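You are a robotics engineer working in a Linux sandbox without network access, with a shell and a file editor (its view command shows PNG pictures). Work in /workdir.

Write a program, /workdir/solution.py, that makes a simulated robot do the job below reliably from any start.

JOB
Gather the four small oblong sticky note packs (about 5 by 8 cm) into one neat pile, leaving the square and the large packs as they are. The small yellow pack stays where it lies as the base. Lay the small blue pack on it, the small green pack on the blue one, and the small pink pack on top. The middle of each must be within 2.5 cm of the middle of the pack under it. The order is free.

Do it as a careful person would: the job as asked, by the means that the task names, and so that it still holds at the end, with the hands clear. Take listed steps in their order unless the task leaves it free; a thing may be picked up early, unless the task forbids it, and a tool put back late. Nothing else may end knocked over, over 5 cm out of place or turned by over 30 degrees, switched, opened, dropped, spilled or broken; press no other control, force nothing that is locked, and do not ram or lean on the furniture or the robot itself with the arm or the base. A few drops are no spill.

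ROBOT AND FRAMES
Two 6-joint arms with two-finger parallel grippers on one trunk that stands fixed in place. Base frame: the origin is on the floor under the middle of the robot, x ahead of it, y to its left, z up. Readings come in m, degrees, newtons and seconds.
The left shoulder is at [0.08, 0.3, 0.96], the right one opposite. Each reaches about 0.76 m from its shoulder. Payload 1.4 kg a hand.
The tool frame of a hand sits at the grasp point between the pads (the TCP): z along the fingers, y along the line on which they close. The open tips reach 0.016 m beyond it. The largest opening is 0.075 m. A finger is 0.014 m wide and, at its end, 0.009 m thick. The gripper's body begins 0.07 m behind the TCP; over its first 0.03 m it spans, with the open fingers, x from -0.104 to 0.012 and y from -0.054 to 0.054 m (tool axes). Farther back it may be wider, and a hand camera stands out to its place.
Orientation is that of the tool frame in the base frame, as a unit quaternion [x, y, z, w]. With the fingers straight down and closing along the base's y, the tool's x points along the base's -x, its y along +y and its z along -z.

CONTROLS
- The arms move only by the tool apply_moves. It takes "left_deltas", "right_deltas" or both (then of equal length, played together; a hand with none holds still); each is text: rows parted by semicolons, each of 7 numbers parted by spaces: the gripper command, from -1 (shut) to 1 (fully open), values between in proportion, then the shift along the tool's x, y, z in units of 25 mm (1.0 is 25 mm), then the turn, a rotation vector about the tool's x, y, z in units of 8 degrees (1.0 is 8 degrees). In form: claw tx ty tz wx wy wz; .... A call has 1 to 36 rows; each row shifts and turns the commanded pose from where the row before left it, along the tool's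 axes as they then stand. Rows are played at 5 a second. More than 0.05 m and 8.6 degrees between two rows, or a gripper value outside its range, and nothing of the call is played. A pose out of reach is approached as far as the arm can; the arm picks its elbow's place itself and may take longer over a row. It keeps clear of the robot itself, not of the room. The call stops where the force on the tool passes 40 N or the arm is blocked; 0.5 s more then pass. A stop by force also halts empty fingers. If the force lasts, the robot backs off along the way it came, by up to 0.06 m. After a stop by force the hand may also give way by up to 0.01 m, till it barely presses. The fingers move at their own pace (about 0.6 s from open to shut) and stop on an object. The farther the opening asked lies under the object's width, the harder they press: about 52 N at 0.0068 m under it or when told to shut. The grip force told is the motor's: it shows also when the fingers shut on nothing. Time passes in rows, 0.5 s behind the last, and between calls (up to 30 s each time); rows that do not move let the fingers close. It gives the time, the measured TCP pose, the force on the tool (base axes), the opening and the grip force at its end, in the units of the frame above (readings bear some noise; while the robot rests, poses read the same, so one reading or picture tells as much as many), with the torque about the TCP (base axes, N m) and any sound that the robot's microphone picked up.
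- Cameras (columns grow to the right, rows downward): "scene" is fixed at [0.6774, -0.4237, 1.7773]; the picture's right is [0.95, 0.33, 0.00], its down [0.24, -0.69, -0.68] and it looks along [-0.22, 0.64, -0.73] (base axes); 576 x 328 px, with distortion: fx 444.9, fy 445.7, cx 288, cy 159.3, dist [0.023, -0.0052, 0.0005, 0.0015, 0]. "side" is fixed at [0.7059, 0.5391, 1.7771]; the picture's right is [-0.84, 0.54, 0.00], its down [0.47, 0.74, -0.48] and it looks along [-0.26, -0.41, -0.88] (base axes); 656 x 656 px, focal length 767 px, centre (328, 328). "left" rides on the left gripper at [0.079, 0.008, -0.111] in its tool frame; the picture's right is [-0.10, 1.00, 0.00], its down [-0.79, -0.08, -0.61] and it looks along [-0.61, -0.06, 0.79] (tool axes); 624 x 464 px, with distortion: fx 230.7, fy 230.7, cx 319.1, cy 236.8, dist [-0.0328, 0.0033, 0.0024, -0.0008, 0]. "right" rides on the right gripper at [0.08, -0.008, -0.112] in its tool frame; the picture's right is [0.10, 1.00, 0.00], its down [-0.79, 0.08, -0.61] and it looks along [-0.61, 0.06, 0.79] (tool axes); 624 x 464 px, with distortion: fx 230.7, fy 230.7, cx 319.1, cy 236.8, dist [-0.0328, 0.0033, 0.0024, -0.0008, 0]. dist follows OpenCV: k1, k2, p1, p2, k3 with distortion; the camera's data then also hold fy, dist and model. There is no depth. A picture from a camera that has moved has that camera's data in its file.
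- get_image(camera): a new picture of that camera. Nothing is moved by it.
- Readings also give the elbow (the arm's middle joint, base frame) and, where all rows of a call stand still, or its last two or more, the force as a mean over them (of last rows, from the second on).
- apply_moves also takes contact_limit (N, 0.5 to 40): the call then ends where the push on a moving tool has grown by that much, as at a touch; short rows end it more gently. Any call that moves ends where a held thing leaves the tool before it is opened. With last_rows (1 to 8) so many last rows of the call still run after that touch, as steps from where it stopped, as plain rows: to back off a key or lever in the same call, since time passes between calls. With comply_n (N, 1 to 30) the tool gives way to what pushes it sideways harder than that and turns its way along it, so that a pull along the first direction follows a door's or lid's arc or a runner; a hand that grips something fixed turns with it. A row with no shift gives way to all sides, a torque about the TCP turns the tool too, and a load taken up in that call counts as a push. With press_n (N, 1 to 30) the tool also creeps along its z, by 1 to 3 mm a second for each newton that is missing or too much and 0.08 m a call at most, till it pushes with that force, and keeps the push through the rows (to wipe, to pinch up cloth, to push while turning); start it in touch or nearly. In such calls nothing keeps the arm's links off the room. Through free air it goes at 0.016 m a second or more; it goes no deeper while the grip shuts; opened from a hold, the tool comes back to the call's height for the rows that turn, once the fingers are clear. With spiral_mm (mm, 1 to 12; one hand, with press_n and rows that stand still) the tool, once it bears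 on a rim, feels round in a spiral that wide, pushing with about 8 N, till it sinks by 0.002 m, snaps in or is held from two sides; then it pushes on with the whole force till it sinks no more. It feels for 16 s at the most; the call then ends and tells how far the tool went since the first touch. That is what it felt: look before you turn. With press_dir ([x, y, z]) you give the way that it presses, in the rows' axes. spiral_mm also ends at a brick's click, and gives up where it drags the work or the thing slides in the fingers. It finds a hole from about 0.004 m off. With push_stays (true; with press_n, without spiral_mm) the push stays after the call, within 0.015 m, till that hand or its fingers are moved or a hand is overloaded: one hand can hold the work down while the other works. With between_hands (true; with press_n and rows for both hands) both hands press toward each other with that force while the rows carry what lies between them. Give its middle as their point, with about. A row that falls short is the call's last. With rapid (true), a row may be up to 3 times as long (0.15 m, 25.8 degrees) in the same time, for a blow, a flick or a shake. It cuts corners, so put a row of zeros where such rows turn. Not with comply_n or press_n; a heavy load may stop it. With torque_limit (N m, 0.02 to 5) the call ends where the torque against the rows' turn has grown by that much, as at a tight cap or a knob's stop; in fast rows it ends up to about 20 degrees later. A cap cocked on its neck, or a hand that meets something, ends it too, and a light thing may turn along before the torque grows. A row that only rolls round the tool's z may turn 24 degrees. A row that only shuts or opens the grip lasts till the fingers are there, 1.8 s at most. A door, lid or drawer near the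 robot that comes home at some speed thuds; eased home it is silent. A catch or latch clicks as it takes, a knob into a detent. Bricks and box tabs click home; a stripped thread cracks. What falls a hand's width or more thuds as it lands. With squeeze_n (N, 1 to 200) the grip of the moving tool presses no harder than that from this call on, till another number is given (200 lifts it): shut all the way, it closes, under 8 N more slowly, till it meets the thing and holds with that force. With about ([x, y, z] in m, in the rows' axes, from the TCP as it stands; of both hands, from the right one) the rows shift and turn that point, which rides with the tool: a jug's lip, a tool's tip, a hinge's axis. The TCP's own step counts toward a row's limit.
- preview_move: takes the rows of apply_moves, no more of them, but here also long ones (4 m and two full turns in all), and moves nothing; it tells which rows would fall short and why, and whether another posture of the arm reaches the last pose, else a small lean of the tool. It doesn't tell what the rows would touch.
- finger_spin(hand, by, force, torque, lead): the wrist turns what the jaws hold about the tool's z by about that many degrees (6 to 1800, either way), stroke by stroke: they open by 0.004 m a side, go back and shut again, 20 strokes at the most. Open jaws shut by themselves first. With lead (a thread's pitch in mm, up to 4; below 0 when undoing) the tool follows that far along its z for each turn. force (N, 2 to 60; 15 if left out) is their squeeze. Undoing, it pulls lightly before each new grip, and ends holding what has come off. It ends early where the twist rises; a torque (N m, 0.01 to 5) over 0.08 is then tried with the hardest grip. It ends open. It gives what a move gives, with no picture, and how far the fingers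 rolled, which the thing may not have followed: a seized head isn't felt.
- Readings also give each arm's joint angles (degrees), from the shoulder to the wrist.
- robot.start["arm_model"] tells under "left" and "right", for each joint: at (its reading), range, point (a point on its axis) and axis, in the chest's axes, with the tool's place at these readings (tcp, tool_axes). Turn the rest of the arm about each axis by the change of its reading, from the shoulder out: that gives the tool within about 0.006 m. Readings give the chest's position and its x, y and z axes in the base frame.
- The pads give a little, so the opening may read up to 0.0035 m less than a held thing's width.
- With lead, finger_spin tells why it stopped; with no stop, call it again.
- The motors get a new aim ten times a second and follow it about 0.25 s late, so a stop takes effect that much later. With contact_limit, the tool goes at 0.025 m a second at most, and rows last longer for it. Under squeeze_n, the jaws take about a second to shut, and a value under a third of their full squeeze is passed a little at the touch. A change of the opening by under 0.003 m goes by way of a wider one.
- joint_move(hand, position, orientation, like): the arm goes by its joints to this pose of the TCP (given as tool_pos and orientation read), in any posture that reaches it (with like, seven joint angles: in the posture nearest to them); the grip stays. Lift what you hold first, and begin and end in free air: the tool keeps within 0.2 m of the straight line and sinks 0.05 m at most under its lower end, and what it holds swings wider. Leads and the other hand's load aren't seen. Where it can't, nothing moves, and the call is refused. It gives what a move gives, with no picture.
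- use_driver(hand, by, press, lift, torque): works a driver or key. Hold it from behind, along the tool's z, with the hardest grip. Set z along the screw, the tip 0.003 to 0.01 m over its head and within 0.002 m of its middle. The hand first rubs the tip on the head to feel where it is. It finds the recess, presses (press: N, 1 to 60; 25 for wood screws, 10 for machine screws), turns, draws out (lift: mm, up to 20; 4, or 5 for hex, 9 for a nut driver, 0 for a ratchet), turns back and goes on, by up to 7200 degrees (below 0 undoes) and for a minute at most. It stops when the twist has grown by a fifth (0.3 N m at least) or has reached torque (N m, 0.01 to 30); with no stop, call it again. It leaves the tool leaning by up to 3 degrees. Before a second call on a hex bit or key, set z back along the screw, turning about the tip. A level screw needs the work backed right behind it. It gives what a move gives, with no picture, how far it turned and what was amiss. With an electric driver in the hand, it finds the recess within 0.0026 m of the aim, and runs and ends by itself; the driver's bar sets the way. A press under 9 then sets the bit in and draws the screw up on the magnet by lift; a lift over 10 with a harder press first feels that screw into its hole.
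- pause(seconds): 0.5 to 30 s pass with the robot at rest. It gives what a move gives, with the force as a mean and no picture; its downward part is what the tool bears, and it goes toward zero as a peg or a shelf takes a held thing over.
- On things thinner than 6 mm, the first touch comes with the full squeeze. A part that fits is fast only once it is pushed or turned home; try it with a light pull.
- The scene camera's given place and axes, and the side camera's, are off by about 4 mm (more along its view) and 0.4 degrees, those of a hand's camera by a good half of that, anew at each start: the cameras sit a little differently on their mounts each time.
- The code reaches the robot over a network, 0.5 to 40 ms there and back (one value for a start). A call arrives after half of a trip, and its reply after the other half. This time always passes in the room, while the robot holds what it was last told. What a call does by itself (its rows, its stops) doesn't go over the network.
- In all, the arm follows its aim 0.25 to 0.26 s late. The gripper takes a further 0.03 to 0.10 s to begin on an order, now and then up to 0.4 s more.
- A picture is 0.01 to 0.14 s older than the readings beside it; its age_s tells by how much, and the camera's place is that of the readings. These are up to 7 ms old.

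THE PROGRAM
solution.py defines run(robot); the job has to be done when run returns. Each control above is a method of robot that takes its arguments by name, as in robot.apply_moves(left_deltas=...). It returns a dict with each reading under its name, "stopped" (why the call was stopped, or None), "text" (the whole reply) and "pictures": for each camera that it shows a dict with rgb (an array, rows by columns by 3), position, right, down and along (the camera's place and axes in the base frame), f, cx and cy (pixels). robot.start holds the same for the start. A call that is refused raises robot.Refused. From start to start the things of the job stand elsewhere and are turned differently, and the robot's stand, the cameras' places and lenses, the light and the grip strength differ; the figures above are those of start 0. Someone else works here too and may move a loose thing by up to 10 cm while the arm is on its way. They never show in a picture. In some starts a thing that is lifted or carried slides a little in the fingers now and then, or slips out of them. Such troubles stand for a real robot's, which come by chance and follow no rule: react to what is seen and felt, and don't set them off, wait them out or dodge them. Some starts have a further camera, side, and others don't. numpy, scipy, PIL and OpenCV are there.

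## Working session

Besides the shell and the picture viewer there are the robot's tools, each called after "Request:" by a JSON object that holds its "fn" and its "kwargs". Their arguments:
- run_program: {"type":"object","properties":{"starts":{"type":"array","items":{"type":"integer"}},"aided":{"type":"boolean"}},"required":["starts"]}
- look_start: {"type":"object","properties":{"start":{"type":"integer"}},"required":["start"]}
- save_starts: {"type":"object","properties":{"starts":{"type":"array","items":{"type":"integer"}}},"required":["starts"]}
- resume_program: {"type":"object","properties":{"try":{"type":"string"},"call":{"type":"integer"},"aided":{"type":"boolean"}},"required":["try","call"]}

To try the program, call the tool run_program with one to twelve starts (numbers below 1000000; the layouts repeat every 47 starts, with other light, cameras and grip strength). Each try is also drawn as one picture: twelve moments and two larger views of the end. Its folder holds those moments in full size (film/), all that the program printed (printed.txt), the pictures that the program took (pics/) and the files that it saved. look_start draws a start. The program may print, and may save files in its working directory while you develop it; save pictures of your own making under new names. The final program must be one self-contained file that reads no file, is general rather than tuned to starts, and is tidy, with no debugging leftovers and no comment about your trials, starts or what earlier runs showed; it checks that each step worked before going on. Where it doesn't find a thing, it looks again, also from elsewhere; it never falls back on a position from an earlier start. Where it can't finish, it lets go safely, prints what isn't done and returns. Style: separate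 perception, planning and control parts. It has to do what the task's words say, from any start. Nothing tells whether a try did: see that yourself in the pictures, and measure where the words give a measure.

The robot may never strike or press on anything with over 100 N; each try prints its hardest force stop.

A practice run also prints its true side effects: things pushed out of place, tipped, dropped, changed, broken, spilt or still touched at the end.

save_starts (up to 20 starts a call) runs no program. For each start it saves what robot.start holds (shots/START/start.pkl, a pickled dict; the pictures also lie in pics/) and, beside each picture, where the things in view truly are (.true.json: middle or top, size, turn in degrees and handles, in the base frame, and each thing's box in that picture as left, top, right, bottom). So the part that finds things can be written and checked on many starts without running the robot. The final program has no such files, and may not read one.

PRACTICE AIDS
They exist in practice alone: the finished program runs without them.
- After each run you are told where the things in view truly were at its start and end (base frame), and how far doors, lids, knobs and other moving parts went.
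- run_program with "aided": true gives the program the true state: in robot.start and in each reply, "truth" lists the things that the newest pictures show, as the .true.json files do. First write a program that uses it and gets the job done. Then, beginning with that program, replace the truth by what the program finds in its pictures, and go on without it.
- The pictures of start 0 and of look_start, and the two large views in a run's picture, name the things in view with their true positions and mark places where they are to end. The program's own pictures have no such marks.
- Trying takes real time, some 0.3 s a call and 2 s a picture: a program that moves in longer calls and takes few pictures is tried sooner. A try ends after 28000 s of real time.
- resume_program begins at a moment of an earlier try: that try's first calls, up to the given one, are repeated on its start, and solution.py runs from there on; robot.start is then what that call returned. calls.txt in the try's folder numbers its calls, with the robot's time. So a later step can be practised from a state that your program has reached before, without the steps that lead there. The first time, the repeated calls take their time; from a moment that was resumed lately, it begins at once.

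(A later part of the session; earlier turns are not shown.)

```bash
cd /workdir && cat src/e_kin.py src/f_plan.py
```

```text
# ---------------------------------------------------------------------------
# Planning: what the arm can reach
# ---------------------------------------------------------------------------

OPEN = 0.075
TIP = np.array([0.006, 0.0, 0.016])          # the fingers' lowest point when they lean


class Stance:
    """The hand with level jaws: where its fingertips are, which way and how far it leans.

    The three may be arrays, for many stances at once.
    """

    def __init__(self, tip, heading, tilt):
        self.tip = np.array(tip, float)
        self.heading, self.tilt = np.broadcast_arrays(heading, tilt)

    def __getitem__(self, index):
        return Stance(self.tip[index], self.heading[index], self.tilt[index])

    @classmethod
    def of(cls, pose):
        heading = np.arctan2(-pose.axes[0, 1], pose.axes[1, 1])
        fingers = pose.axes[:, 2]
        return cls(pose.apply(TIP), heading, np.arctan2(fingers @ direction(heading), -fingers[2]))

    @property
    def pose(self):
        fingers = times(np.sin(self.tilt), direction(self.heading)) - times(np.cos(self.tilt), UP)
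        jaws = direction(self.heading + np.pi / 2)
        axes = np.stack([np.cross(jaws, fingers), jaws, fingers], -1)
        return Pose(self.tip - axes @ TIP, axes)

    def shifted(self, offset):
        return Stance(self.tip + offset, self.heading, self.tilt)

    def raised(self, height):
        return self.shifted(times(height, UP))

    def at_height(self, height):
        return self.raised(height - self.tip[..., 2])

    def toward(self, other, share):
        return Stance(self.tip + share * (other.tip - self.tip),
                      self.heading + share * (other.heading - self.heading),
                      self.tilt + share * (other.tilt - self.tilt))

    def following(self, before, after):
        """The same stance toward a pack that has turned out to lie a little differently."""
        turn = fold(after.yaw - before.yaw)
        return Stance(after.foot + rotation(UP * turn) @ (self.tip - before.foot),
                      self.heading + turn, self.tilt)


class Reach:
    """Closed-form inverse kinematics of one arm, with its lengths from the robot's model."""

    def __init__(self, start, side):
        model = start["arm_model"][side]
        point, axis = np.array(model["point"]), np.array(model["axis"])
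        tool_axes = np.array(model["tool_axes"]).T
        self.origin = np.array(start["chest position"]) + [point[0, 0], point[0, 1], point[1, 2]]
        self.shoulder = np.linalg.norm((point[1] - point[0])[:2])
        upper, fore = point[3] - point[1], point[4] - point[3]
        self.upper, self.fore = np.linalg.norm(upper), np.linalg.norm(fore)
        wrist = point[5] + axis[5] * ((point[6] - point[5]) @ axis[5])
        self.link = np.linalg.norm(wrist - point[4])
        self.wrist = (wrist - model["tcp"]) @ tool_axes
        self.elbow_zero = np.radians(model["at"][3]) - np.arccos(
            upper @ fore / (self.upper * self.fore))
        self.pitch_limit = np.radians(model["range"][4][1] - 3)
        self.swing_limit = np.radians(model["range"][5][1] - 90 - 5)
        self.roll_limit = np.radians(model["range"][6][1] - 5)

    def bearing(self, place):
        return np.arctan2(place[..., 1] - self.origin[1], place[..., 0] - self.origin[0])

    def distance(self, place):
        return np.linalg.norm(place[..., :2] - self.origin[:2], axis=-1) - self.shoulder

    def place(self, bearing, distance, height):
        return (self.origin * [1, 1, 0] + times(distance + self.shoulder, direction(bearing))
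                + UP * height)

    def room(self, pose):
        """What is left of the arm's length, and of the wrist's ranges (a radian as 0.1 m)."""
        wrist = pose.apply(self.wrist)
        out = direction(self.bearing(wrist))
        fingers = pose.axes[..., 2]
        swing = np.arcsin(np.cross(out, fingers)[..., 2])
        lean = np.arctan2((fingers * out).sum(-1), -fingers[..., 2])
        unrolled = -times(np.cos(lean), out) - times(np.sin(lean), UP)
        roll = np.arccos(np.clip((pose.axes[..., 0] * unrolled).sum(-1), -1, 1))
        ahead = self.distance(wrist) - self.link * np.sin(lean)
        above = wrist[..., 2] - self.origin[2] + self.link * np.cos(lean)
        span = np.hypot(ahead, above)
        bend = np.arccos(np.clip((span ** 2 - self.upper ** 2 - self.fore ** 2)
                                 / (2 * self.upper * self.fore), -1, 1))
        shoulder = np.arctan2(ahead, above) - np.arctan2(
            self.fore * np.sin(bend), self.upper + self.fore * np.cos(bend))
        pitch = np.pi - lean - shoulder - bend - self.elbow_zero
        angles = np.min([self.pitch_limit - np.abs(pitch), self.swing_limit - np.abs(swing),
                         self.roll_limit - roll], axis=0)
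        return self.upper + self.fore - 0.004 - span, 0.1 * angles


# ---------------------------------------------------------------------------
# Planning: grasps, placings and pushes
# ---------------------------------------------------------------------------

TILT = np.radians(44)        # a lean that reaches far and keeps the camera off the shelf
HOVER = 0.016                # fingertips this far up pass over a pack
GRIP_HEIGHT = 0.0015         # of the fingertips above a pack's underside
FINGER_WIDTH = 0.016         # where the leaning finger meets a pack
PUSHER = 0.011               # radius of the shut fingertips
RIM = np.array([[x, y, 0.3] for x in (-.52, -.26, 0, .26, .52) for y in (-.53, 0, .53)
                if abs(x) > 0.5 or y])


def hand_gap(shelf, stance, opening, without):
    """The least level distance from the fingers and the camera to the things on the shelf."""
    pose = stance.pose
    gaps = [shelf.gap(pose.apply([0.090, 0, -0.115]) - 0.010 * UP, without) - 0.025]
    for side in (-1, 1):
        for along, thick in ((0.016, 0.009), (0.004, 0.009), (-0.012, 0.011), (-0.030, 0.016)):
            point = pose.apply([0.006, 0, along]) + times(
                side * (opening + thick) / 2, pose.axes[..., 1])
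            gaps.append(shelf.gap(point - 0.003 * UP, without) - thick / 2 - 0.003)
    return np.min(gaps, axis=0)


def plan_place(arm, held, foot, yaw):
    """The stance that lays a held pack (tool frame) at `foot`, as near to `yaw` as it can.

    Returns the stance and its cost, which is infinite if none is within reach.
    """
    level = np.clip(np.arctan2(-held.axes[0, 2], -held.axes[2, 2]), 0.4, 0.87)
    turn, extra, short = combinations(np.radians(np.arange(-90, 90.1, 2)),
                                      np.radians([0, 3, 6, 9]), [0, 0.005, 0.010])
    bearing = arm.reach.bearing(foot)
    stances = Stance(np.zeros((len(turn), 3)), bearing + turn, level + extra)
    pose = stances.pose
    lowest = np.min([pose.apply(corner)[:, 2] for corner in held.points(CORNERS)], axis=0)
    stances = stances.shifted(foot - times(short, direction(bearing))
                              - pose.apply(held.foot) * [1, 1, 0]).at_height(
        foot[2] - np.minimum(lowest, 0))
    room = arm.slack(stances.raised(HOVER))
    cost = (np.abs(fold(stances.heading - yaw)) + 8 * extra + 200 * short
            + 150 * np.maximum(0.007 - room, 0))
    cost[(room < 0) | (stances.tilt > np.radians(53))] = np.inf
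    return stances[cost.argmin()], cost.min()


def held_as(box, stance):
    """Where a pack comes to sit in the tool frame when the jaws shut on it and square it."""
    turn = rotation(UP * fold(stance.heading - box.yaw))
    held = stance.pose.inverse().then(Pose(box.foot, turn @ box.axes))
    return box.at(Pose(held.place * [1, 0, 1], held.axes))


def plan_grasp(arm, shelf, box, foot, yaw, margin):
    """The stance and opening for taking a pack across its width, or None.

    The pack is to be laid at `foot`; `margin` is the least play around each finger.
    """
    tilts, offsets = np.radians([32, 38, 44, 48]), np.array([0, 0.008, 0.016, 0.024])
    end, skew, opening, tilt, offset = combinations(
        [-np.pi, 0, np.pi], np.radians(np.arange(-22, 22.1, 2)), [OPEN, 0.067], tilts, offsets)
    bearing = arm.reach.bearing(box.foot)
    heading = bearing + fold(box.yaw - bearing) + end + skew
    axis = times(np.sign(direction(heading) @ box.axes[:, 0]), box.axes[:, 0])
    stances = Stance(box.foot - times(offset, axis), heading, tilt).raised(
        GRIP_HEIGHT - abs(box.axes[2, 1]) * box.size[1] / 2)
    stances = stances.at_height(np.maximum(stances.tip[:, 2], shelf.height + GRIP_HEIGHT))
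    inside = (opening - WRAPPED[1] / np.cos(skew) - FINGER_WIDTH * np.abs(np.tan(skew))) / 2
    play = np.minimum(inside, hand_gap(shelf, stances, opening, box.colour))
    room = np.minimum(arm.slack(stances), arm.slack(stances.raised(HOVER)))
    onward = np.array([[plan_place(arm, held_as(box.flat_at(0), Stance(
        box.flat_at(GRIP_HEIGHT).foot - back * direction(box.yaw), box.yaw, lean)), foot, yaw)[1]
        for back in offsets] for lean in tilts])
    cost = (150 * np.maximum(0.010 - play, 0) + 60 * np.maximum(0.010 - room, 0)
            + 1.5 * np.abs(tilt - TILT) + 1200 * offset ** 2 + 0.2 * np.abs(heading - bearing)
            + np.tile(np.minimum(onward, 10).ravel(), len(skew) // onward.size))
    cost[(play < margin) | (room < 0.002)] = np.inf
    best = cost.argmin()
    return (stances[best], opening[best]) if np.isfinite(cost[best]) else None


def slide(middle, yaw, pusher, way, gyration, friction):
    """One step of packs that yield to a round pusher; level vectors are complex numbers."""
    axis = np.exp(1j * yaw)
    local, way = (pusher - middle) / axis, way / axis
    touch = (np.clip(local.real, -WRAPPED[0] / 2, WRAPPED[0] / 2)
             + 1j * np.clip(local.imag, -WRAPPED[1] / 2, WRAPPED[1] / 2))
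    distance = np.abs(touch - local) + 1e-9
    normal = (touch - local) / distance + 1e-9
    sticking = way - 1j * touch * (touch.conj() * way).imag / (gyration ** 2 + np.abs(touch) ** 2)
    force = normal * np.exp(1j * np.clip(np.angle(sticking / normal), -friction, friction))
    spin = (touch.conj() * force).imag / gyration ** 2
    yielding = (normal.conj() * (force + 1j * touch * spin)).real
    amount = np.maximum(PUSHER - distance, 0) / np.maximum(yielding, 0.3)
    return middle + amount * force * axis, yaw + amount * spin


def spatial(level_vector, height):
    return np.stack([level_vector.real, level_vector.imag,
                     np.full(level_vector.shape, height)], -1)


def widest_headings(arm, bearing, height):
    """Per distance from the shoulder: how far a grasping hand can turn from straight out."""
    distances, turns = np.arange(0.3, 0.8, 0.005), np.radians(np.arange(0, 111, 3))
    distance, turn = combinations(distances, turns)
    room = np.min([arm.slack(Stance(arm.reach.place(bearing, distance, height + HOVER),
                                    bearing + side * turn, TILT)) for side in (-1, 1)], axis=0)
    room = room.reshape(len(distances), -1) - 0.004
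    return distances, np.where(room > 0, turns, 0).max(1) + 40 * np.minimum(room.max(1), 0)


def plan_push(arm, shelf, box, random, tries=1500, step=0.003, steps=26):
    """Start and end stance of a push along the shelf that makes a pack easier to grasp."""
    colour, height = box.colour, shelf.height
    bearing = arm.reach.bearing(box.foot)
    origin, axis = complex(*box.foot[:2]), np.exp(1j * box.yaw)
    around = random.uniform(-0.9, 0.9, (tries, 2)) * WRAPPED[:2] @ [1, 1j]
    around *= 1.01 / np.maximum(np.abs(around.real) * 2 / WRAPPED[0],
                                np.abs(around.imag) * 2 / WRAPPED[1]) * random.uniform(1, 1.3, tries)
    touch = (np.clip(around.real, -WRAPPED[0] / 2, WRAPPED[0] / 2)
             + 1j * np.clip(around.imag, -WRAPPED[1] / 2, WRAPPED[1] / 2))
    outward = (around - touch) / np.abs(around - touch)
    way = -outward * axis * np.exp(1j * random.uniform(-0.9, 0.9, tries))
    start = origin + touch * axis + outward * axis * PUSHER - way * 0.007 / np.abs(
        (way / outward / axis).real)
    heading = arm.reach.bearing(spatial(start, height))
    gyration = np.array([0.040, 0.034, 0.048, 0.040])[:, None]
    friction = np.array([0.55, 0.75, 0.35, 0.55])[:, None]
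    aside = 1j * way * np.array([0, 0.004, 0.004, -0.004])[:, None]
    middle, yaw = np.full((4, tries), origin), np.full((4, tries), box.yaw)
    rim = RIM[:, :2] * box.size[:2] @ [1, 1j]
    distances, widest = widest_headings(arm, bearing, height)
    tightest = min(0.006, shelf.gap(spatial(origin + rim * axis, height), colour).min() - 0.001)
    farthest = max(0.010, shelf.astray(box.foot) + 0.002)
    tilt = np.full(tries, TILT)
    tilt[arm.slack(Stance(spatial(start, height + HOVER), heading, tilt)) < 0.004] = np.radians(49)
    alive = arm.slack(Stance(spatial(start, height + HOVER), heading, tilt)) > 0.002
    best = (np.inf, None)
    for count in range(steps):
        stances = Stance(spatial(start + way * step * count, height), heading, tilt)
        middle, yaw = slide(middle, yaw, start + way * step * count + aside, way, gyration, friction)
        middles, axes = spatial(middle, height), np.exp(1j * yaw)[..., None]
        gap = shelf.gap(spatial(middle[..., None] + rim * axes, height), colour).min(-1)
        alive &= ((gap > tightest) & (shelf.astray(middles) < farthest)).all(0)
        alive &= (hand_gap(shelf, stances, 0, colour) > 0.004) & (arm.slack(stances) > 0.002)
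        skew = (np.abs(fold(yaw - arm.reach.bearing(middles)))
                - np.interp(arm.reach.distance(middles), distances, widest))
        beside = shelf.gap(spatial(middle[..., None] + np.array([0.040j, -0.040j]) * axes, height),
                           colour).min(-1)
        awkward = (np.maximum(skew - 0.1, 0) + 30 * np.maximum(0.018 - beside, 0)
                   + 20 * np.maximum(0.012 - gap, 0))
        cost = awkward.mean(0) + 2 * step * count + 0.3 * (tilt - TILT)
        cost[~alive | (np.abs(middle[0] - origin) < 0.005)] = np.inf
        index = cost.argmin()
        if cost[index] < best[0]:
            first = Stance(spatial(start[index], height), heading[index], tilt[index])
            after = box.at(Pose(middles[0, index], rotation(UP * yaw[0, index])))
            best = (cost[index], (first, stances[index], after))
    return best[1]


def free_spot(arm, shelf, box):
    """The nearest place on the shelf with room to lay a pack down and take it up again."""
    line = np.arange(-0.25, 0.25, 0.01)
    across, along = combinations(line, line)
    spots = spatial(complex(*box.foot[:2]) + across + 1j * along, shelf.height)
    cost = (np.hypot(across, along) + 20 * np.maximum(0.065 - shelf.gap(spots, box.colour), 0)
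            + 50 * shelf.astray(spots) + 5 * np.maximum(arm.reach.distance(spots) - 0.56, 0))
    return spots[cost.argmin()]


def lookouts(arm, places, height, spread=1.0):
    """Three stances from which the hand's camera sees packs near the given places."""
    bearings, nearest = arm.reach.bearing(places), arm.reach.distance(places).min()
    middle, half = (bearings.max() + bearings.min()) / 2, np.radians(10) * spread
    distance = np.clip(nearest - 0.08, 0.33, 0.44)
    return [Stance(arm.reach.place(middle + side * half, distance + 0.02 * abs(side), height),
                   middle + side * (half - np.radians(10)), np.radians(29)) for side in (0, 1, -1)]
```

```bash
cd /workdir && cat src/g_arm.py src/h_job.py
```

```text
# ---------------------------------------------------------------------------
# Control: moving one arm
# ---------------------------------------------------------------------------

class Arm:
    """One arm, commanded in the frame of the map.

    `offset` and `twist` say how far the hand truly is from its reading, as last seen.
    """

    def __init__(self, robot, side):
        self.robot, self.side = robot, side
        self.reach = Reach(robot.start, side)
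        self.reading = robot.start
        self.offset, self.twist = np.zeros(3), np.eye(3)
        self.aim = self.read_pose        # where the present command leaves the tool in free air
        self.opening = OPEN

    @property
    def read_pose(self):
        return Pose(self.reading[self.side + "_tool_pos"],
                    Rotation.from_quat(self.reading[self.side + "_orientation"]).as_matrix())

    @property
    def pose(self):
        return self._true(self.read_pose)

    @property
    def stance(self):
        return Stance.of(self.pose)

    @property
    def gap(self):
        return self.reading[self.side + "_finger_gap"]

    def _true(self, pose):
        return Pose(pose.place + self.offset, self.twist @ pose.axes)

    def _as_read(self, pose):
        return Pose(pose.place - self.offset, self.twist.T @ pose.axes)

    def seen_at(self, pose):
        self.offset = pose.place - self.read_pose.place
        self.twist = pose.axes @ self.read_pose.axes.T

    def slack(self, stance):
        """Room left to the arm's nearest limit, in metres; negative if there is none."""
        return np.minimum(*self.reach.room(self._as_read(stance.pose)))

    def within_reach(self, stance):
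        """The stance, drawn back toward the shoulder as far as the arm's length demands."""
        for _ in range(4):
            lack = max(0.0, -self.reach.room(self._as_read(stance.pose))[0])
            stance = stance.shifted(-lack * direction(self.reach.bearing(stance.tip)))
        return stance

    def move(self, *stances, step=0.02, turn=0.1, touching=False):
        """Go through the stances, `step` metres or `turn` radians a row at the most."""
        rows, last = [], Stance.of(self._true(self.aim))
        for stance in stances:
            count = int(max(np.linalg.norm(stance.tip - last.tip) / step, np.hypot(
                stance.heading - last.heading, stance.tilt - last.tilt) / turn)) + 1
            for share in np.arange(1, count + 1) / count:
                between = self.within_reach(last.toward(stance, share))
                rows += self._rows_to(self._as_read(between.pose))
            last = stance
        self._play(rows)
        if not touching:
            self.aim = self.read_pose

    def settle(self, stance, tolerance=0.002, tries=4, step=0.01):
        """Move to a stance and take up what the joints' friction leaves over."""
        stance = self.within_reach(stance)
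        for _ in range(tries):
            self.move(stance, step=step)
            if np.linalg.norm(self.stance.tip - stance.tip) < tolerance:
                break

    def lower(self, stance, step=0.005):
        """Come down to a stance gently; returns by how much the fingertips stay above it."""
        command = stance
        for _ in range(4):
            self.move(command, step=step, touching=True)
            left = self.stance.tip[2] - stance.tip[2]
            if left < 0.0015 or self.stance.tip[2] - command.tip[2] > 0.008:
                break
            command = command.raised(-min(left, 0.004))
        return left

    def sweep(self, start, end):
        """Go level from one stance to another, with the fingertips kept down."""
        depth = Stance.of(self._true(self.aim)).tip[2] - start.tip[2]
        count = int(np.linalg.norm(end.tip - start.tip) / 0.025) + 1
        for share in np.arange(1, count + 1) / count:
            self.move(start.toward(end, share).raised(depth), step=0.005, touching=True)
            if self.reading["stopped"]:
                break
            depth = max(depth - max(self.stance.tip[2] - start.tip[2] - 0.002, 0), -0.010)

    def rise(self, height):
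        """Lift the fingertips straight up to at least nearly this height."""
        stance = self.stance.at_height(height)
        for _ in range(4):
            if self.stance.tip[2] > height - 0.005:
                break
            self.move(stance, step=0.01)

    def set_opening(self, opening):
        self.opening = opening
        self._play([np.zeros(6)])

    def _rows_to(self, pose):
        turn = Rotation.from_matrix(self.aim.axes.T @ pose.axes).as_rotvec()
        count = int(max(np.linalg.norm(turn) / 0.14,
                        np.linalg.norm(pose.place - self.aim.place) / 0.045)) + 1
        rows, axes = [], self.aim.axes
        for _ in range(count):
            rows.append(np.concatenate([(pose.place - self.aim.place) @ axes / 0.025,
                                        np.degrees(turn) / 8]) / count)
            axes = axes @ rotation(turn / count)
        self.aim = pose
        return rows

    def _play(self, rows):
        claw = 2 * self.opening / OPEN - 1
        for first in range(0, len(rows), 36):
            text = "; ".join(" ".join(f"{value:.5f}" for value in (claw, *row))
                             for row in rows[first:first + 36])
            self.reading = self.robot.apply_moves(**{self.side + "_deltas": text})
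            if self.reading["stopped"]:
                self.aim = self.read_pose
                break


# ---------------------------------------------------------------------------
# Control: the job
# ---------------------------------------------------------------------------

NEAT = 0.015         # a pack farther than this from the middle of the one under it is laid anew
ENOUGH = 0.022       # what will do once that has been tried
ROUNDS = 40


class Job:
    """Looks, does the next thing that the pile needs, and looks again."""

    def __init__(self, robot):
        self.robot = robot
        self.arm = self.eyes = None
        self.random = np.random.default_rng(0)
        self.misses = dict.fromkeys(COLOURS, 0)
        self.layings = dict.fromkeys(COLOURS, 0)

    @property
    def shelf(self):
        return self.eyes.shelf

    def work(self):
        self.survey()
        for _ in range(ROUNDS):
            if self.eyes.lost:
                self.seek()
            elif self.undone():
                self.add(self.undone()[0])
            else:
                self.inspect(self.shelf.packs[BASE])
                if not self.undone() and LAYERS[-1] in self.eyes.seen:
                    return
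        raise Unfinished("too many tries")

    def undone(self):
        """The layers, from the bottom up, that aren't known to lie as they should."""
        packs = self.shelf.packs if self.eyes and self.shelf else {}
        for index, (lower, upper) in enumerate(zip(COLOURS, LAYERS)):
            if lower not in packs or upper not in packs:
                return LAYERS[index:]
            apart = packs[upper].foot - packs[lower].foot
            if (np.hypot(*apart[:2]) > (NEAT if self.layings[upper] < 3 else ENOUGH)
                    or abs(apart[2] - THICK) > THICK / 2 or packs[upper].lean > 0.1):
                return LAYERS[index:]
        return ()

    def add(self, colour):
        """One step toward laying a pack on the pile; what lies in the way goes first."""
        under = COLOURS[COLOURS.index(colour) - 1]
        packs = self.shelf.packs
        in_the_way = [box for box in self.shelf.lying_on(packs[colour])
                      + self.shelf.lying_on(packs[under]) if box.colour in COLOURS[
                          COLOURS.index(colour) + 1:]]
        if in_the_way:
            box = max(in_the_way, key=lambda box: box.top)
            goal = self.beside(box)
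        else:
            box, goal = packs[colour], self.on_top_of(under)
        margin = 0.0045 + 0.001 * (self.misses[box.colour] % 4)
        grasp = plan_grasp(self.arm, self.shelf, box, *goal(), margin)
        if grasp is None:
            self.push(box)
        elif self.pick(box, *grasp):
            self.place(goal)

    def on_top_of(self, colour):
        """A goal: it tells, from the map as it then is, the place and yaw for a pack."""
        def goal():
            packs = self.shelf.packs
            if colour not in packs:
                return None
            under = packs[colour]
            inward = packs.get(BASE, under).foot - under.foot
            return under.foot + np.clip(inward / 2, -0.005, 0.005) * [1, 1, 0] + THICK * UP, under.yaw
        return goal

    def beside(self, box):
        spot = free_spot(self.arm, self.shelf, box)
        return lambda: (spot, self.arm.reach.bearing(spot))

    # Looking around

    def survey(self):
        """Choose the arm by the fixed cameras, and map the shelf with its hand's camera."""
        pictures = self.robot.start["pictures"]
        views = [View(pictures[name]) for name in ("scene", "side") if name in pictures]
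        height = shelf_height(views, self.robot.start["chest position"][2])
        if height is None:
            raise Unfinished("no sticky note packs are in sight")
        packs, large = sort_out(views, height)
        places = np.array([box.foot for box in packs.values()])
        self.arm = min((Arm(self.robot, side) for side in ("left", "right")),
                       key=lambda arm: arm.reach.distance(places).max())
        self.eyes = Eyes(self.robot, self.arm)
        self.arm.rise(min(height + 0.04, self.arm.reach.origin[2] + 0.025))
        for spread in (1, 2, 0.5):
            shots = []
            for stance in lookouts(self.arm, places, height + 0.11, spread):
                self.arm.move(stance, step=0.03)
                shots.append((self.eyes.hand_view(), self.arm.pose, self.arm.gap))
            self.eyes.chart(shots, height, list(packs.values()) + large)
            if self.shelf and len(self.shelf.packs) == len(COLOURS):
                return
        raise Unfinished("not all four small packs were found")

    def seek(self):
        """Look for lost packs from above, from one place after another."""
        places = np.array([box.foot for box in self.shelf.besides(None)
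                           + list(self.eyes.lost.values())])
        self.arm.rise(self.safe_height())
        self.arm.opening = OPEN
        for spread in (1, 2):
            for stance in lookouts(self.arm, places, self.shelf.height + 0.12, spread):
                self.arm.move(stance, step=0.03)
                self.eyes.look()
                if not self.eyes.lost:
                    return
        raise Unfinished("can't find the small pack of colour " + ", ".join(self.eyes.lost))

    def inspect(self, box, moved=None):
        """Stand back from a pack and look at it."""
        self.arm.rise(self.safe_height())
        bearing = self.arm.reach.bearing(box.foot)
        stance = Stance(box.foot - 0.045 * direction(bearing), bearing, np.radians(35))
        self.arm.move(stance.at_height(self.safe_height() + 0.02))
        self.eyes.look(moved)

    # Moving about

    def safe_height(self):
        """A height of the fingertips at which they, and what they hold, pass over everything."""
        top = max([self.shelf.height + 2 * THICK] + [box.top for box in self.shelf.besides(None)])
        if self.eyes.held is not None:
            corners = self.arm.pose.apply(self.eyes.held.points(CORNERS))
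            top += max(self.arm.stance.tip[2] - corners[:, 2].min(), 0)
        return top + 0.024

    def travel(self, stance):
        self.arm.rise(self.safe_height())
        if not self.dropped():
            self.arm.move(stance.at_height(self.safe_height()))

    def approach(self, box, stance, opening):
        """Come to just above a stance at a pack. Returns it as corrected, or None if it's off."""
        self.arm.rise(self.safe_height())
        self.arm.opening = opening
        self.travel(stance)
        for _ in range(2):
            before = copy.copy(box)
            self.eyes.look()
            box = self.shelf.packs.get(box.colour)
            if self.eyes.lost or box.colour not in self.eyes.seen or not alike(before, box, 0.012):
                return None
            stance = stance.following(before, box)
            hover = stance.at_height(max(stance.tip[2] + HOVER, box.top + 0.007))
            if np.linalg.norm(self.arm.stance.tip - hover.tip) > 0.002:
                self.arm.settle(hover)
        return stance

    # Handling packs

    def push(self, box):
        """Nudge a pack along the shelf, with shut fingers, to where it can be grasped."""
        plan = plan_push(self.arm, self.shelf, box, self.random)
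        if plan is None:
            raise Unfinished(f"the small {box.colour} pack can't be grasped or pushed")
        start, end, after = plan
        planned = copy.copy(box)
        start = self.approach(box, start, 0.0)
        if start is None:
            return
        if self.arm.lower(start) < 0.005:
            self.arm.sweep(start, end.following(planned, self.shelf.packs[box.colour]))
            self.shelf.packs[box.colour] = after
        self.arm.rise(self.safe_height())
        self.eyes.look(box.colour)

    def pick(self, box, stance, opening):
        """Take a pack between the fingers; returns whether they hold it."""
        stance = self.approach(box, stance, opening)
        if stance is None:
            return False
        if self.arm.lower(stance) < 0.004:
            self.arm.set_opening(0.0)
            if abs(self.arm.gap - WRAPPED[1]) < 0.007:
                self.eyes.held = held_as(self.shelf.packs.pop(box.colour), self.arm.stance)
                return True
            self.arm.set_opening(opening)
        self.misses[box.colour] += 1
        self.inspect(box, box.colour)
        return False

    def dropped(self):
        """Whether the held pack has just left the fingers; it then counts as lost."""
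        held = self.eyes.held
        if held is None or self.arm.gap > 0.8 * WRAPPED[1]:
            return False
        self.eyes.lost[held.colour] = held.at(self.arm.pose.then(held.pose))
        self.eyes.held = None
        return True

    def place(self, goal):
        """Carry the held pack to a goal and lay it down; if the goal is gone, on a free spot."""
        arm, eyes, colour = self.arm, self.eyes, self.eyes.held.colour
        for attempt in range(10):
            stance, cost = plan_place(arm, eyes.held, *goal()) if goal() else (None, np.inf)
            if np.isinf(cost):
                goal = self.beside(eyes.held.at(arm.pose.then(eyes.held.pose)))
                continue
            apart = arm.stance.tip - stance.raised(0.012).tip
            if np.hypot(*apart[:2]) < 0.003 + 0.001 * attempt and abs(apart[2]) < 0.006:
                arm.lower(stance)
                break
            if np.hypot(*apart[:2]) < 0.035 and apart[2] > -0.005:
                arm.settle(stance.raised(0.012), tries=3)
            else:
                self.travel(stance)
            if eyes.held is None or self.dropped():
                break
            eyes.look()
        else:
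            raise Unfinished(f"found no way to lay the small {colour} pack down")
        if eyes.held is None or self.dropped():
            arm.opening = OPEN
            self.inspect(eyes.lost[colour])
            return
        laid = eyes.held.at(arm.pose.then(eyes.held.pose)).flat_at(goal()[0][2])
        arm.set_opening(OPEN)
        self.shelf.packs[colour], eyes.held = laid, None
        self.layings[colour] += 1
        self.inspect(laid, colour)

    def leave(self):
        """Set down whatever is held, and take the hand away from the packs."""
        if self.eyes is None or self.shelf is None:
            return
        if self.eyes.held is not None:
            held = self.eyes.held.at(self.arm.pose.then(self.eyes.held.pose))
            spot = free_spot(self.arm, self.shelf, held)
            stance, _ = plan_place(self.arm, self.eyes.held, spot, self.arm.reach.bearing(spot))
            self.travel(stance)
            self.arm.lower(stance)
            self.arm.set_opening(OPEN)
            self.eyes.held = None
        self.arm.rise(self.safe_height())
        places = np.array([box.foot for box in self.shelf.besides(None)])
        self.arm.move(lookouts(self.arm, places, self.shelf.height + 0.12)[0], step=0.03)


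def run(robot):
    job = Job(robot)
    try:
        job.work()
    except (Unfinished, robot.Refused) as trouble:
        print(f"Not finished ({trouble}). Not on the pile: {', '.join(job.undone()) or 'none'}.")
    else:
        print("The four small packs are piled: yellow, blue, green, pink.")
    job.leave()
```

```bash
cd /workdir && cat tail.py dev.py rl.py sim.py; ls runs
```

```text
# ---- development hooks ----
import sys,types,pickle,time,functools
_m=sys.modules['dev']=types.ModuleType('dev')
for _k,_c in list(globals().items()):
    if isinstance(_c,type) and _c.__module__==__name__: _c.__module__='dev';setattr(_m,_k,_c)
DBG=open('dbg.txt','w');G={}
np.set_printoptions(suppress=True,precision=1,linewidth=200)
def say(*a): print(*a,file=DBG,flush=True)
def _h():
    j=G.get('job');return j.shelf.height if j and j.eyes and j.eyes.shelf else 0.92
def fb(b): return '%s[%.0f %.0f %.0f y%.0f l%.0f]'%(b.colour[0],*(b.foot[:2]*1000),(b.foot[2]-_h())*1000,np.degrees(fold(b.yaw)),np.degrees(b.lean))
def fs(s): return '(%.0f %.0f %.1f h%.0f t%.0f)'%(*(s.tip[:2]*1000),(s.tip[2]-_h())*1000,np.degrees(s.heading),np.degrees(s.tilt))
def ft(r): return ' '.join('%s[%.0f %.0f %.0f y%.0f l%.0f]'%({(.079,.054):'b',(.079,.061):'y',(.084,.054):'g',(.079,.059):'p'}.get(tuple(t['size'][:2]),'?'),t['centre'][0]*1000,t['centre'][1]*1000,t['centre'][2]*1000-925,np.degrees(fold(np.radians(t['yaw']))),t['tilt']) for t in r.get('truth',[]) if t['name'].startswith('small st'))
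def fm(x): return fb(x) if isinstance(x,Box) else fs(x) if isinstance(x,Stance) else '%.4f'%x if isinstance(x,float) else '('+' '.join(map(fm,x))+')' if isinstance(x,tuple) else x if isinstance(x,str) else str(x) if x is None or isinstance(x,(bool,np.bool_)) else '.'
def wrap(owner,name,f):
    old=owner[name] if isinstance(owner,dict) else getattr(owner,name)
    new=functools.wraps(old)(lambda *a,**k:f(old,*a,**k))
    owner.__setitem__(name,new) if isinstance(owner,dict) else setattr(owner,name,new)
def plain(old,*a,**k):
    t=time.time();r=old(*a,**k);say('  ',old.__name__,'->',fm(r),'%.1fs'%(time.time()-t));return r
for n in ('plan_grasp','plan_push'): wrap(globals(),n,plain)
def jobstep(old,self,*a,**k):
    G['job']=self;say('==',old.__name__,*map(fm,a));return old(self,*a,**k)
for n in ('survey','seek','inspect','push','pick','place','leave'): wrap(Job,n,jobstep)
def armstep(old,self,*a,**k):
    r=old(self,*a,**k);say('    ',old.__name__,*map(fm,a),'at',fs(self.stance),'gap %.1f'%(self.gap*1000),'sl %.0f'%(self.slack(self.stance)*1000),'t%.0f'%self.reading['time_s']);return r
for n in ('settle','lower','sweep','set_opening'): wrap(Arm,n,armstep)
def play(old,self,rows):
    old(self,rows)
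    if self.reading['stopped']: say('    STOPPED',self.reading['stopped'],fs(self.stance),self.gap,self.reading[self.side+'_force'])
    for l in self.reading['text'].split('\n'):
        if 'sound' in l or 'thud' in l: say('    SOUND',l)
wrap(Arm,'_play',play)
class Spy:
    def __init__(self,r): self.r=r;self.start=r.start;self.Refused=r.Refused;self.pic=None
    def apply_moves(self,**k): return self.r.apply_moves(**k)
    def get_image(self,**k): self.pic=self.r.get_image(**k);return self.pic
def snap(e):
    a=copy.copy(e.arm);a.robot=None;c=copy.copy(e);c.robot=None;c.arm=a;sh=e.shelf
    if sh is not None: c.shelf=copy.copy(sh);c.shelf.taken=c.shelf.clearance=c.shelf.brink=None
    return pickle.dumps(c)
def look(old,self,*a):
    s=snap(self);t=time.time();old(self,*a);n=G['n']=G.get('n',0)+1
    pickle.dump((s,a,self.robot.pic),open('look%02d.pkl'%n,'wb'))
    say('    look',n,*a,'at',fs(self.arm.stance),'off',self.arm.offset*1000,np.degrees(Rotation.from_matrix(self.arm.twist).as_rotvec()),' '.join(fb(b)+('' if c in self.seen else '?') for c,b in self.shelf.packs.items()),'LOST '+str(list(self.lost)) if self.lost else '','held '+fb(self.held.at(self.arm.pose.then(self.held.pose))) if self.held is not None else '','%.1fs'%(time.time()-t))
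    if 'truth' in self.robot.pic: say('       true',ft(self.robot.pic))
wrap(Eyes,'look',look)
def chart(old,self,shots,*a):
    n=G['c']=G.get('c',0)+1
    light=[]
    for v,p,g in shots:
        v=copy.copy(v);v.tint=v.strength=None;v.rgb=v.rgb.astype(np.float16);light.append((v,p,g))
    pickle.dump((snap(self),light,a),open('chart%d.pkl'%n,'wb'));t=time.time();old(self,shots,*a)
    say('    chart',fm(a[0]),'mount',self.mount*1000,self.shelf and (fm(self.shelf.height),' '.join(map(fb,self.shelf.packs.values()))),'%.1fs'%(time.time()-t))
    if self.shelf: pickle.dump(self.shelf,open('shelf.pkl','wb'))
wrap(Eyes,'chart',chart)
_run=run
def run(robot):
    say('start',ft(robot.start));_run(Spy(robot))
import glob,pickle,json,sys,time
sys.path.insert(0,'/workdir')
exec(''.join(open(f).read() for f in sorted(glob.glob('/workdir/src/*.py'))))
NAMES={(0.079,0.054):'blue',(0.079,0.061):'yellow',(0.084,0.054):'green',(0.079,0.059):'pink'}
def smalls(things): return {NAMES[tuple(t['size'][:2])]:t for t in things if t['name'].startswith('small sticky') and tuple(t['size'][:2]) in NAMES}
def truth(i): return smalls(json.load(open(f'/workdir/shots/{i}/pics/000_scene.true.json'))['things'])
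def start(i): return pickle.load(open(f'/workdir/shots/{i}/start.pkl','rb'))
def draw(view,boxes,s=2,labels=None,gamma=0.8):
    im=cv2.resize((np.clip(view.rgb,0,1)**gamma*255).astype(np.uint8)[...,::-1],None,fx=s,fy=s,interpolation=cv2.INTER_CUBIC).copy()
    fr=cv2.resize(view.free,None,fx=s,fy=s,interpolation=cv2.INTER_NEAREST)
    cv2.drawContours(im,cv2.findContours(fr,cv2.RETR_LIST,cv2.CHAIN_APPROX_NONE)[0],-1,(255,128,0),1)
    for k,b in enumerate(boxes):
        if ((b.points(CORNERS)-view.place)@view.axes[:,2]).min()<0.01: continue
        px=(view.project(b.points(CORNERS))+0.5)*s-0.5
        cv2.polylines(im,[np.int32(cv2.convexHull(px.astype(np.float32))*8)],True,(0,0,255),1,cv2.LINE_AA,3)
        if labels: cv2.putText(im,labels[k],tuple(int(v) for v in px.mean(0)-[20,0]),0,0.4,(255,0,255),1)
    return im
def log(run): return pickle.load(open(f'/workdir/runs/{run}/log.pkl','rb'))
def looks(run):
    L=log(run);side=L[0]['side'];out=[]
    for a,b in zip(L,L[1:]):
        if b['tag']=='pic' and side in b['pictures']:
            out.append((np.array(a[side+'_tool_pos']),Rotation.from_quat(a[side+'_orientation']).as_matrix(),a[side+'_finger_gap'],b['pictures'][side],a))
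    return L[0],side,out
np.set_printoptions(suppress=True,precision=1,linewidth=200)
def fb(b,h=0.92): return '%s[%.0f %.0f %.0f y%.0f l%.0f]'%(b.colour[0],*(b.foot[:2]*1000),(b.foot[2]-h)*1000,np.degrees(fold(b.yaw)),np.degrees(b.lean))
def ft(r): return ' '.join('%s[%.0f %.0f %.0f y%.0f l%.0f]'%(c[0],t['centre'][0]*1000,t['centre'][1]*1000,t['centre'][2]*1000-925,np.degrees(fold(np.radians(t['yaw']))),t['tilt']) for c,t in smalls(r.get('truth',[])).items())
class Fake:
    def __init__(self,pic): self.pic=pic
    def get_image(self,**k): return self.pic
def load_look(run,n):
    d=f'/workdir/runs/{run}';s,a,pic=pickle.load(open(f'{d}/look{n:02d}.pkl','rb'));e=pickle.loads(s);sh=pickle.load(open(f'{d}/shelf.pkl','rb'))
    e.shelf.taken,e.shelf.clearance,e.shelf.brink=sh.taken,sh.clearance,sh.brink;e.robot=Fake(pic);return e,a,pic
def state(e):
    h=e.shelf.height;s=e.arm.stance
    return 'tip %s '%((s.tip-UP*h)*1000).round()+' '.join(fb(b,h)+('' if c in e.seen else '?') for c,b in e.shelf.packs.items())+(' LOST %s'%list(e.lost) if e.lost else '')+(' held '+fb(e.held.at(e.arm.pose.then(e.held.pose)),h) if e.held is not None else '')
def shown(e,s=2):
    v=e.hand_view();B=list(e.shelf.packs.values())+([e.held.at(e.arm.pose.then(e.held.pose))] if e.held is not None else [])
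    return draw(v,B,s)[::-1,::-1]
# replay looks: rl.py RUN n n n ... ; -b shows the state before the look
from dev import *
ims=[];run=sys.argv[1];before='-b' in sys.argv
for n in [a for a in sys.argv[2:] if a[0]!='-']:
    if ':' in n: run,n=n.split(':')
    e,a,pic=load_look(run,int(n));t=time.time()
    if not before: e.look(*a)
    print(run,n,state(e),'%.1fs'%(time.time()-t));print('    true',ft(pic))
    im=shown(e)[330:850,220:1020].copy();cv2.putText(im,f'{run} {n}',(5,510),0,0.6,(0,255,255),1);ims.append(im)
while len(ims)%2: ims.append(ims[0]*0)
cv2.imwrite('m.png',np.vstack([np.hstack(ims[k:k+2]) for k in range(0,len(ims),2)]))
# offline check of the planners on the true layouts, with a mismatched push model
from dev import *
class R: pass
def world(i):
    s=start(i);r=R();r.start=s;T=truth(i)
    packs={c:Box(c,[*t['centre'][:2],0.92],rotation(UP*np.radians(t['yaw'])),PAPER) for c,t in T.items()}
    big={}
    for cam in ('scene','side','left','right'):
        try: things=json.load(open(f'/workdir/shots/{i}/pics/000_{cam}.true.json'))['things']
        except FileNotFoundError: continue
        for t in things:
            if 'sticky' in t['name'] and not t['name'].startswith('small') and abs(t['centre'][2]-0.93)<0.02: big[tuple(t['centre'])]=Box('pink',[*t['centre'][:2],0.92],rotation(UP*np.radians(t['yaw'])),[*t['size'][:2],0.01])
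    places=np.array([b.foot for b in packs.values()])
    arm=min((Arm(r,sd) for sd in('left','right')),key=lambda a:a.reach.distance(places).max())
    return arm,packs,list(big.values())
if __name__=='__main__':
  for i in map(int,sys.argv[1:]) if sys.argv[1:] else range(47):
    arm,packs,big=world(i)
    F=[View(start(i)['pictures'][c]) for c in('scene','side')]
    sh=Shelf(0.92,packs,[b for b in big if np.linalg.norm(b.foot-packs['yellow'].foot)<0.45],F);rng=np.random.default_rng(0);line='%2d n%d'%(i,len(big));t0=time.time()
    under=packs['yellow']
    for c in LAYERS:
        line+=' |'+c[0]
        for k in range(6):
            b=packs[c];g=plan_grasp(arm,sh,b,under.foot+THICK*UP,under.yaw,0.0045)
            if g: break
            p=plan_push(arm,sh,b,rng)
            if p is None: line+=' NOPUSH';break
            s0,s1,after=p;L=np.linalg.norm(s1.tip-s0.tip);way=complex(*(s1.tip-s0.tip)[:2])/L
            m,y=np.array([complex(*b.foot[:2])]),np.array([b.yaw]);gy,fr,e=rng.uniform(.034,.05),rng.uniform(.3,.8),complex(*rng.normal(size=2))*0.002
            for d in np.arange(0,L+1e-6,0.001): m,y=slide(m,y,complex(*s0.tip[:2])+e+way*d,way,gy,fr)
            packs[c]=Box(c,[m[0].real,m[0].imag,0.92],rotation(UP*y[0]),PAPER);line+=' P%.0f/%.0f'%(L*1000,np.degrees(y[0]-b.yaw))
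        if not g: line+=' FAIL';break
        st,op=g;held=held_as(b,st);ps,cost=plan_place(arm,held,under.foot+THICK*UP,under.yaw)
        new=held.at(ps.pose.then(held.pose)).flat_at(under.foot[2]+THICK)
        line+=' sk%.0f t%.0f o%.0f>t%.0f mis%.0f d%.0f'%(np.degrees(abs(fold(st.heading-b.yaw))),np.degrees(st.tilt),np.hypot(*(st.tip-b.foot)[:2])*1000,np.degrees(ps.tilt),np.degrees(abs(fold(new.yaw-under.yaw))),np.hypot(*(new.foot-under.foot)[:2])*1000)
        packs[c]=under=new
    print(line,'%.0fs'%(time.time()-t0))
004_start1
005_start0
005_start1
005_start27
005_start36
005_start43
005_start5
006_start1
007_start1
008_start1
009_start1
010_start0
010_start1
011_start1
```

```bash
cd /workdir && head -70 runs/010_start1/dbg.txt | cut -c1-220; python rl.py 010_start1 4 5 7 8 13 14 -b
```

```text
start b[652 181 0 y84 l0] y[687 336 0 y72 l0] g[579 -10 0 y1 l0] p[594 335 0 y-90 l0]
== survey
    chart 0.9319 mount [-3.6  0.6  2.1] ('0.9197', 'y[683 336 0 y72 l0] b[653 179 0 y84 l0] g[576 -13 0 y1 l0] p[596 334 0 y-90 l0]') 9.8s
   plan_grasp -> None 0.1s
== push b[653 179 0 y84 l0]
   plan_push -> ((700 201 0.0 h-9 t49) (645 216 0.0 h-9 t49) b[622 179 0 y-62 l0]) 2.0s
    look 1 at (701 204 43.2 h-9 t50) off [-0.8  0.1 -5.9] [-1.5  1.3 -0.9] y[683 336 0 y72 l0] b[653 178 0 y85 l0] g[576 -13 0 y1 l0]? p[596 334 0 y-90 l0]?   2.4s
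       true b[652 181 0 y84 l0] y[687 336 0 y72 l0] g[579 -10 0 y1 l0] p[594 335 0 y-90 l0]
     settle (700 201 16.0 h-9 t49) at (700 201 18.5 h-9 t49) gap 0.1 sl 13 t29
    look 2 at (701 204 17.2 h-9 t49) off [-0.4  3.9 -7.1] [-1.4  2.  -1. ] y[683 336 0 y72 l0] b[653 178 0 y85 l0] g[576 -13 0 y1 l0]? p[596 334 0 y-90 l0]?   1.6s
       true b[652 181 0 y84 l0] y[687 336 0 y72 l0] g[579 -10 0 y1 l0] p[594 335 0 y-90 l0]
     settle (700 201 16.0 h-9 t49) at (700 202 15.1 h-9 t49) gap 0.1 sl 14 t30
     lower (700 201 0.0 h-9 t49) at (700 200 0.1 h-8 t49) gap 0.1 sl 21 t32
     sweep (700 201 0.0 h-9 t49) (645 216 0.0 h-9 t49) at (648 212 4.7 h-8 t50) gap 0.1 sl 73 t36
    look 3 blue at (647 209 40.8 h-8 t50) off [-1.1  2.2 -6.7] [-1.4  1.6 -0.9] y[683 336 0 y72 l0] g[576 -13 0 y1 l0]? p[596 334 0 y-90 l0] b[623 172 0 y-70 l0]   2.4s
       true b[622 175 0 y-70 l0] y[687 336 0 y72 l0] g[579 -10 0 y1 l0] p[594 335 0 y-90 l0]
   plan_grasp -> ((623 172 1.5 h-64 t48) 0.0750) 0.1s
== pick b[623 172 0 y-70 l0] (623 172 1.5 h-64 t48) 0.0750
    look 4 at (619 168 60.1 h-64 t49) off [-4.8  0.2 -9.9] [-1.9  2.8 -1. ] y[683 336 0 y72 l0]? g[576 -13 0 y1 l0] p[596 334 0 y-90 l0]? b[623 172 0 y-70 l0]   1.8s
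       true b[622 175 0 y-70 l0] y[687 336 0 y72 l0] g[579 -10 0 y1 l0] p[594 335 0 y-90 l0]
     settle (623 172 17.5 h-64 t48) at (624 173 24.1 h-64 t48) gap 74.7 sl 7 t45
    look 5 at (628 173 32.4 h-64 t50) off [-1.7  0.7 -1.9] [-2.5  0.7 -0.8] y[683 336 0 y72 l0]? g[576 -13 0 y1 l0] p[596 334 0 y-90 l0]? b[622 172 0 y-70 l0]   1.7s
       true b[622 175 0 y-70 l0] y[687 336 0 y72 l0] g[579 -10 0 y1 l0] p[594 335 0 y-90 l0]
     settle (622 172 17.5 h-64 t48) at (623 172 17.3 h-64 t48) gap 74.7 sl 6 t48
     lower (622 172 1.5 h-64 t48) at (621 171 1.1 h-64 t48) gap 74.7 sl 13 t50
     set_opening 0.0000 at (621 171 6.4 h-64 t48) gap 52.7 sl 12 t51
== place .
    look 6 at (685 331 56.2 h28 t49) off [-0.3  0.3 -8.8] [-2.2  1.6 -1.2] y[684 336 0 y72 l0] g[576 -13 0 y1 l0]? p[596 334 0 y-89 l0]  held b[694 335 54 y28 l2] 2.0s
       true b[689 333 54 y28 l2] y[687 336 0 y72 l0] g[579 -10 0 y1 l0] p[594 335 0 y-90 l0]
     settle (676 332 24.5 h31 t47) at (677 331 29.8 h31 t47) gap 52.7 sl 8 t60
    look 7 at (678 334 31.3 h32 t47) off [ 0.8  2.3 -7.4] [-2.1  1.4 -0.8] y[684 337 0 y72 l0] g[576 -13 0 y1 l0]? p[596 333 0 y-90 l0]  held b[691 342 29 y30 l2] 2.1s
       true b[681 336 31 y32 l1] y[687 336 0 y72 l0] g[579 -10 0 y1 l0] p[594 335 0 y-90 l0]
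     settle (671 329 25.6 h29 t45) at (670 329 25.7 h30 t45) gap 52.7 sl 12 t62
    look 8 at (670 329 25.8 h30 t45) off [ 0.4  2.2 -7.3] [-2.1  1.3 -0.6] y[685 337 0 y73 l0] g[576 -13 0 y1 l0]? p[596 333 0 y-89 l0]  held b[683 336 23 y28 l1] 2.0s
       true b[674 331 25 y30 l2] y[687 336 0 y72 l0] g[579 -10 0 y1 l0] p[594 335 0 y-90 l0]
     lower (672 330 13.4 h31 t45) at (672 330 25.5 h31 t46) gap 52.7 sl 11 t64
     set_opening 0.0750 at (673 329 26.3 h31 t46) gap 74.5 sl 10 t65
== inspect b[685 336 10 y29 l0] blue
    look 9 blue at (627 328 56.8 h4 t35) off [-0.9 -0.9 -5.1] [-2.5  0.6 -0.2] y[684 337 0 y72 l0] g[576 -13 0 y1 l0]? p[596 333 0 y-89 l0] b[677 331 10 y32 l0]   2.6s
       true b[676 331 10 y31 l0] y[687 336 0 y72 l0] g[579 -10 0 y1 l0] p[594 335 0 y-90 l0]
   plan_grasp -> ((576 -13 1.5 h-1 t48) 0.0750) 0.1s
== pick g[576 -13 0 y1 l0] (576 -13 1.5 h-1 t48) 0.0750
    look 10 at (576 -8 48.8 h-3 t49) off [-0.4  1.5 -9. ] [-0.1  0.8 -1.3] y[684 337 0 y72 l0]? g[576 -13 0 y1 l0] p[596 333 0 y-89 l0]? b[677 331 10 y32 l0]?   2.6s
       true b[676 331 10 y31 l0] y[687 336 0 y72 l0] g[579 -10 0 y1 l0] p[594 335 0 y-90 l0]
     settle (576 -13 17.5 h-1 t48) at (576 -13 17.3 h-1 t48) gap 74.5 sl 20 t75
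    look 11 at (577 -12 17.5 h-2 t48) off [ 0.2  2.6 -8.8] [-0.7  0.6 -1.9] y[684 337 0 y72 l0]? g[576 -13 0 y1 l0] p[596 333 0 y-89 l0]? b[677 331 10 y32 l0]?   1.7s
       true b[676 331 10 y31 l0] y[687 336 0 y72 l0] g[579 -10 0 y1 l0] p[594 335 0 y-90 l0]
     lower (576 -13 1.5 h-1 t48) at (577 -14 0.6 h-1 t48) gap 74.5 sl 24 t76
     set_opening 0.0000 at (578 -13 1.2 h-1 t48) gap 52.6 sl 24 t78
== place .
    look 12 at (678 331 51.1 h26 t48) off [-0.9  0.6 -4.3] [-2.9  0.2 -1.4] y[686 337 0 y73 l0] p[596 333 0 y-89 l0] b[676 330 10 y31 l0]  held g[691 337 48 y26 l3] 1.9s
       true b[676 331 10 y31 l0] y[687 336 0 y72 l0] g[682 332 49 y27 l1] p[594 335 0 y-90 l0]
     settle (668 328 35.6 h23 t45) at (666 327 34.7 h23 t45) gap 52.6 sl 11 t87
    look 13 at (666 327 32.6 h23 t44) off [-0.1  0.5 -6.3] [-2.5  1.1 -0.9] y[686 337 0 y73 l0]? p[596 333 0 y-89 l0] b[676 330 10 y31 l0]  held g[680 333 28 y23 l0] 1.9s
       true b[676 331 10 y31 l0] y[688 336 0 y72 l0] g[669 329 32 y24 l2] p[594 335 0 y-90 l0]
     lower (667 328 24.9 h23 t44) at (667 326 24.6 h23 t44) gap 52.6 sl 17 t89
     set_opening 0.0750 at (668 326 27.7 h23 t45) gap 74.5 sl 16 t90
== inspect g[681 332 20 y23 l0] green
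    look 14 green at (622 328 59.5 h4 t33) off [-0.7 -0.4 -5.3] [-2.6  1.2 -0.1] y[686 337 0 y73 l0]? p[596 333 0 y-89 l0] g[696 318 3 y27 l5] LOST ['blue']  3.3s
       true b[676 331 10 y31 l0] y[688 336 0 y72 l0] g[669 327 20 y23 l0] p[594 335 0 y-90 l0]
== seek
    look 15 at (519 321 122.0 h2 t31) off [-1.3 -1.4 -7.8] [-2.7 -0.3 -0.4] y[685 336 0 y73 l0] p[597 333 0 y-89 l0] g[695 318 3 y27 l5] LOST ['blue']  2.9s
       true b[676 331 10 y31 l0] y[688 336 0 y72 l0] g[669 327 20 y23 l0] p[594 335 0 y-90 l0]
    look 16 at (523 403 127.3 h3 t30) off [-0.6 -1.6 -5.8] [-2.7 -0.4  0.3] y[684 338 0 y74 l0] p[597 335 0 y-89 l0] g[695 315 3 y27 l5] LOST ['blue']  3.2s
       true b[676 331 10 y31 l0] y[688 336 0 y72 l0] g[669 327 20 y23 l0] p[594 335 0 y-90 l0]
    look 17 at (534 229 122.2 h0 t29) off [-0.5 -9.2 -7.4] [-4.5 -0.1 -1.6] p[597 335 0 y-89 l0] g[695 315 3 y27 l5] y[704 450 19 y-5 l9] LOST ['blue']  4.2s
       true b[676 331 10 y31 l0] y[688 336 0 y72 l0] g[669 327 20 y23 l0] p[594 335 0 y-90 l0]
    look 18 at (518 323 106.8 h3 t28) off [  0.4  -7.1 -10. ] [-4.9 -0.7 -0.7] p[597 335 0 y-88 l0] g[694 315 3 y27 l5] y[572 460 39 y-84 l8] LOST ['blue']  4.5s
       true b[676 331 10 y31 l0] y[688 336 0 y72 l0] g[669 327 20 y23 l0] p[594 335 0 y-90 l0]
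    look 19 at (497 490 129.7 h14 t30) off [-0.8 -1.8 -8.2] [-3.9 -0.5  0.5] p[597 335 0 y-88 l0] g[701 311 0 y17 l0] y[574 810 12 y13 l8] LOST ['blue']  4.5s
010_start1 4 tip [623. 170.  63.] y[683 336 0 y72 l0] g[576 -13 0 y1 l0]? p[596 334 0 y-90 l0] b[623 172 0 y-70 l0] 0.0s
    true b[622 175 0 y-70 l0] y[687 336 0 y72 l0] g[579 -10 0 y1 l0] p[594 335 0 y-90 l0]
010_start1 5 tip [624. 173.  24.] y[683 336 0 y72 l0]? g[576 -13 0 y1 l0] p[596 334 0 y-90 l0]? b[623 172 0 y-70 l0] 0.0s
    true b[622 175 0 y-70 l0] y[687 336 0 y72 l0] g[579 -10 0 y1 l0] p[594 335 0 y-90 l0]
010_start1 7 tip [677. 331.  30.] y[684 336 0 y72 l0] g[576 -13 0 y1 l0]? p[596 334 0 y-89 l0] held b[685 336 28 y31 l1] 0.0s
    true b[681 336 31 y32 l1] y[687 336 0 y72 l0] g[579 -10 0 y1 l0] p[594 335 0 y-90 l0]
010_start1 8 tip [670. 329.  26.] y[684 337 0 y72 l0] g[576 -13 0 y1 l0]? p[596 333 0 y-90 l0] held b[684 337 22 y28 l1] 0.0s
    true b[674 331 25 y30 l2] y[687 336 0 y72 l0] g[579 -10 0 y1 l0] p[594 335 0 y-90 l0]
010_start1 13 tip [666. 327.  35.] y[686 337 0 y73 l0] p[596 333 0 y-89 l0] b[676 330 10 y31 l0] held g[679 333 31 y23 l1] 0.0s
    true b[676 331 10 y31 l0] y[688 336 0 y72 l0] g[669 329 32 y24 l2] p[594 335 0 y-90 l0]
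010_start1 14 tip [623. 329.  58.] y[686 337 0 y73 l0]? p[596 333 0 y-89 l0] b[676 330 10 y31 l0] g[681 332 20 y23 l0]? 0.0s
    true b[676 331 10 y31 l0] y[688 336 0 y72 l0] g[669 327 20 y23 l0] p[594 335 0 y-90 l0]
```

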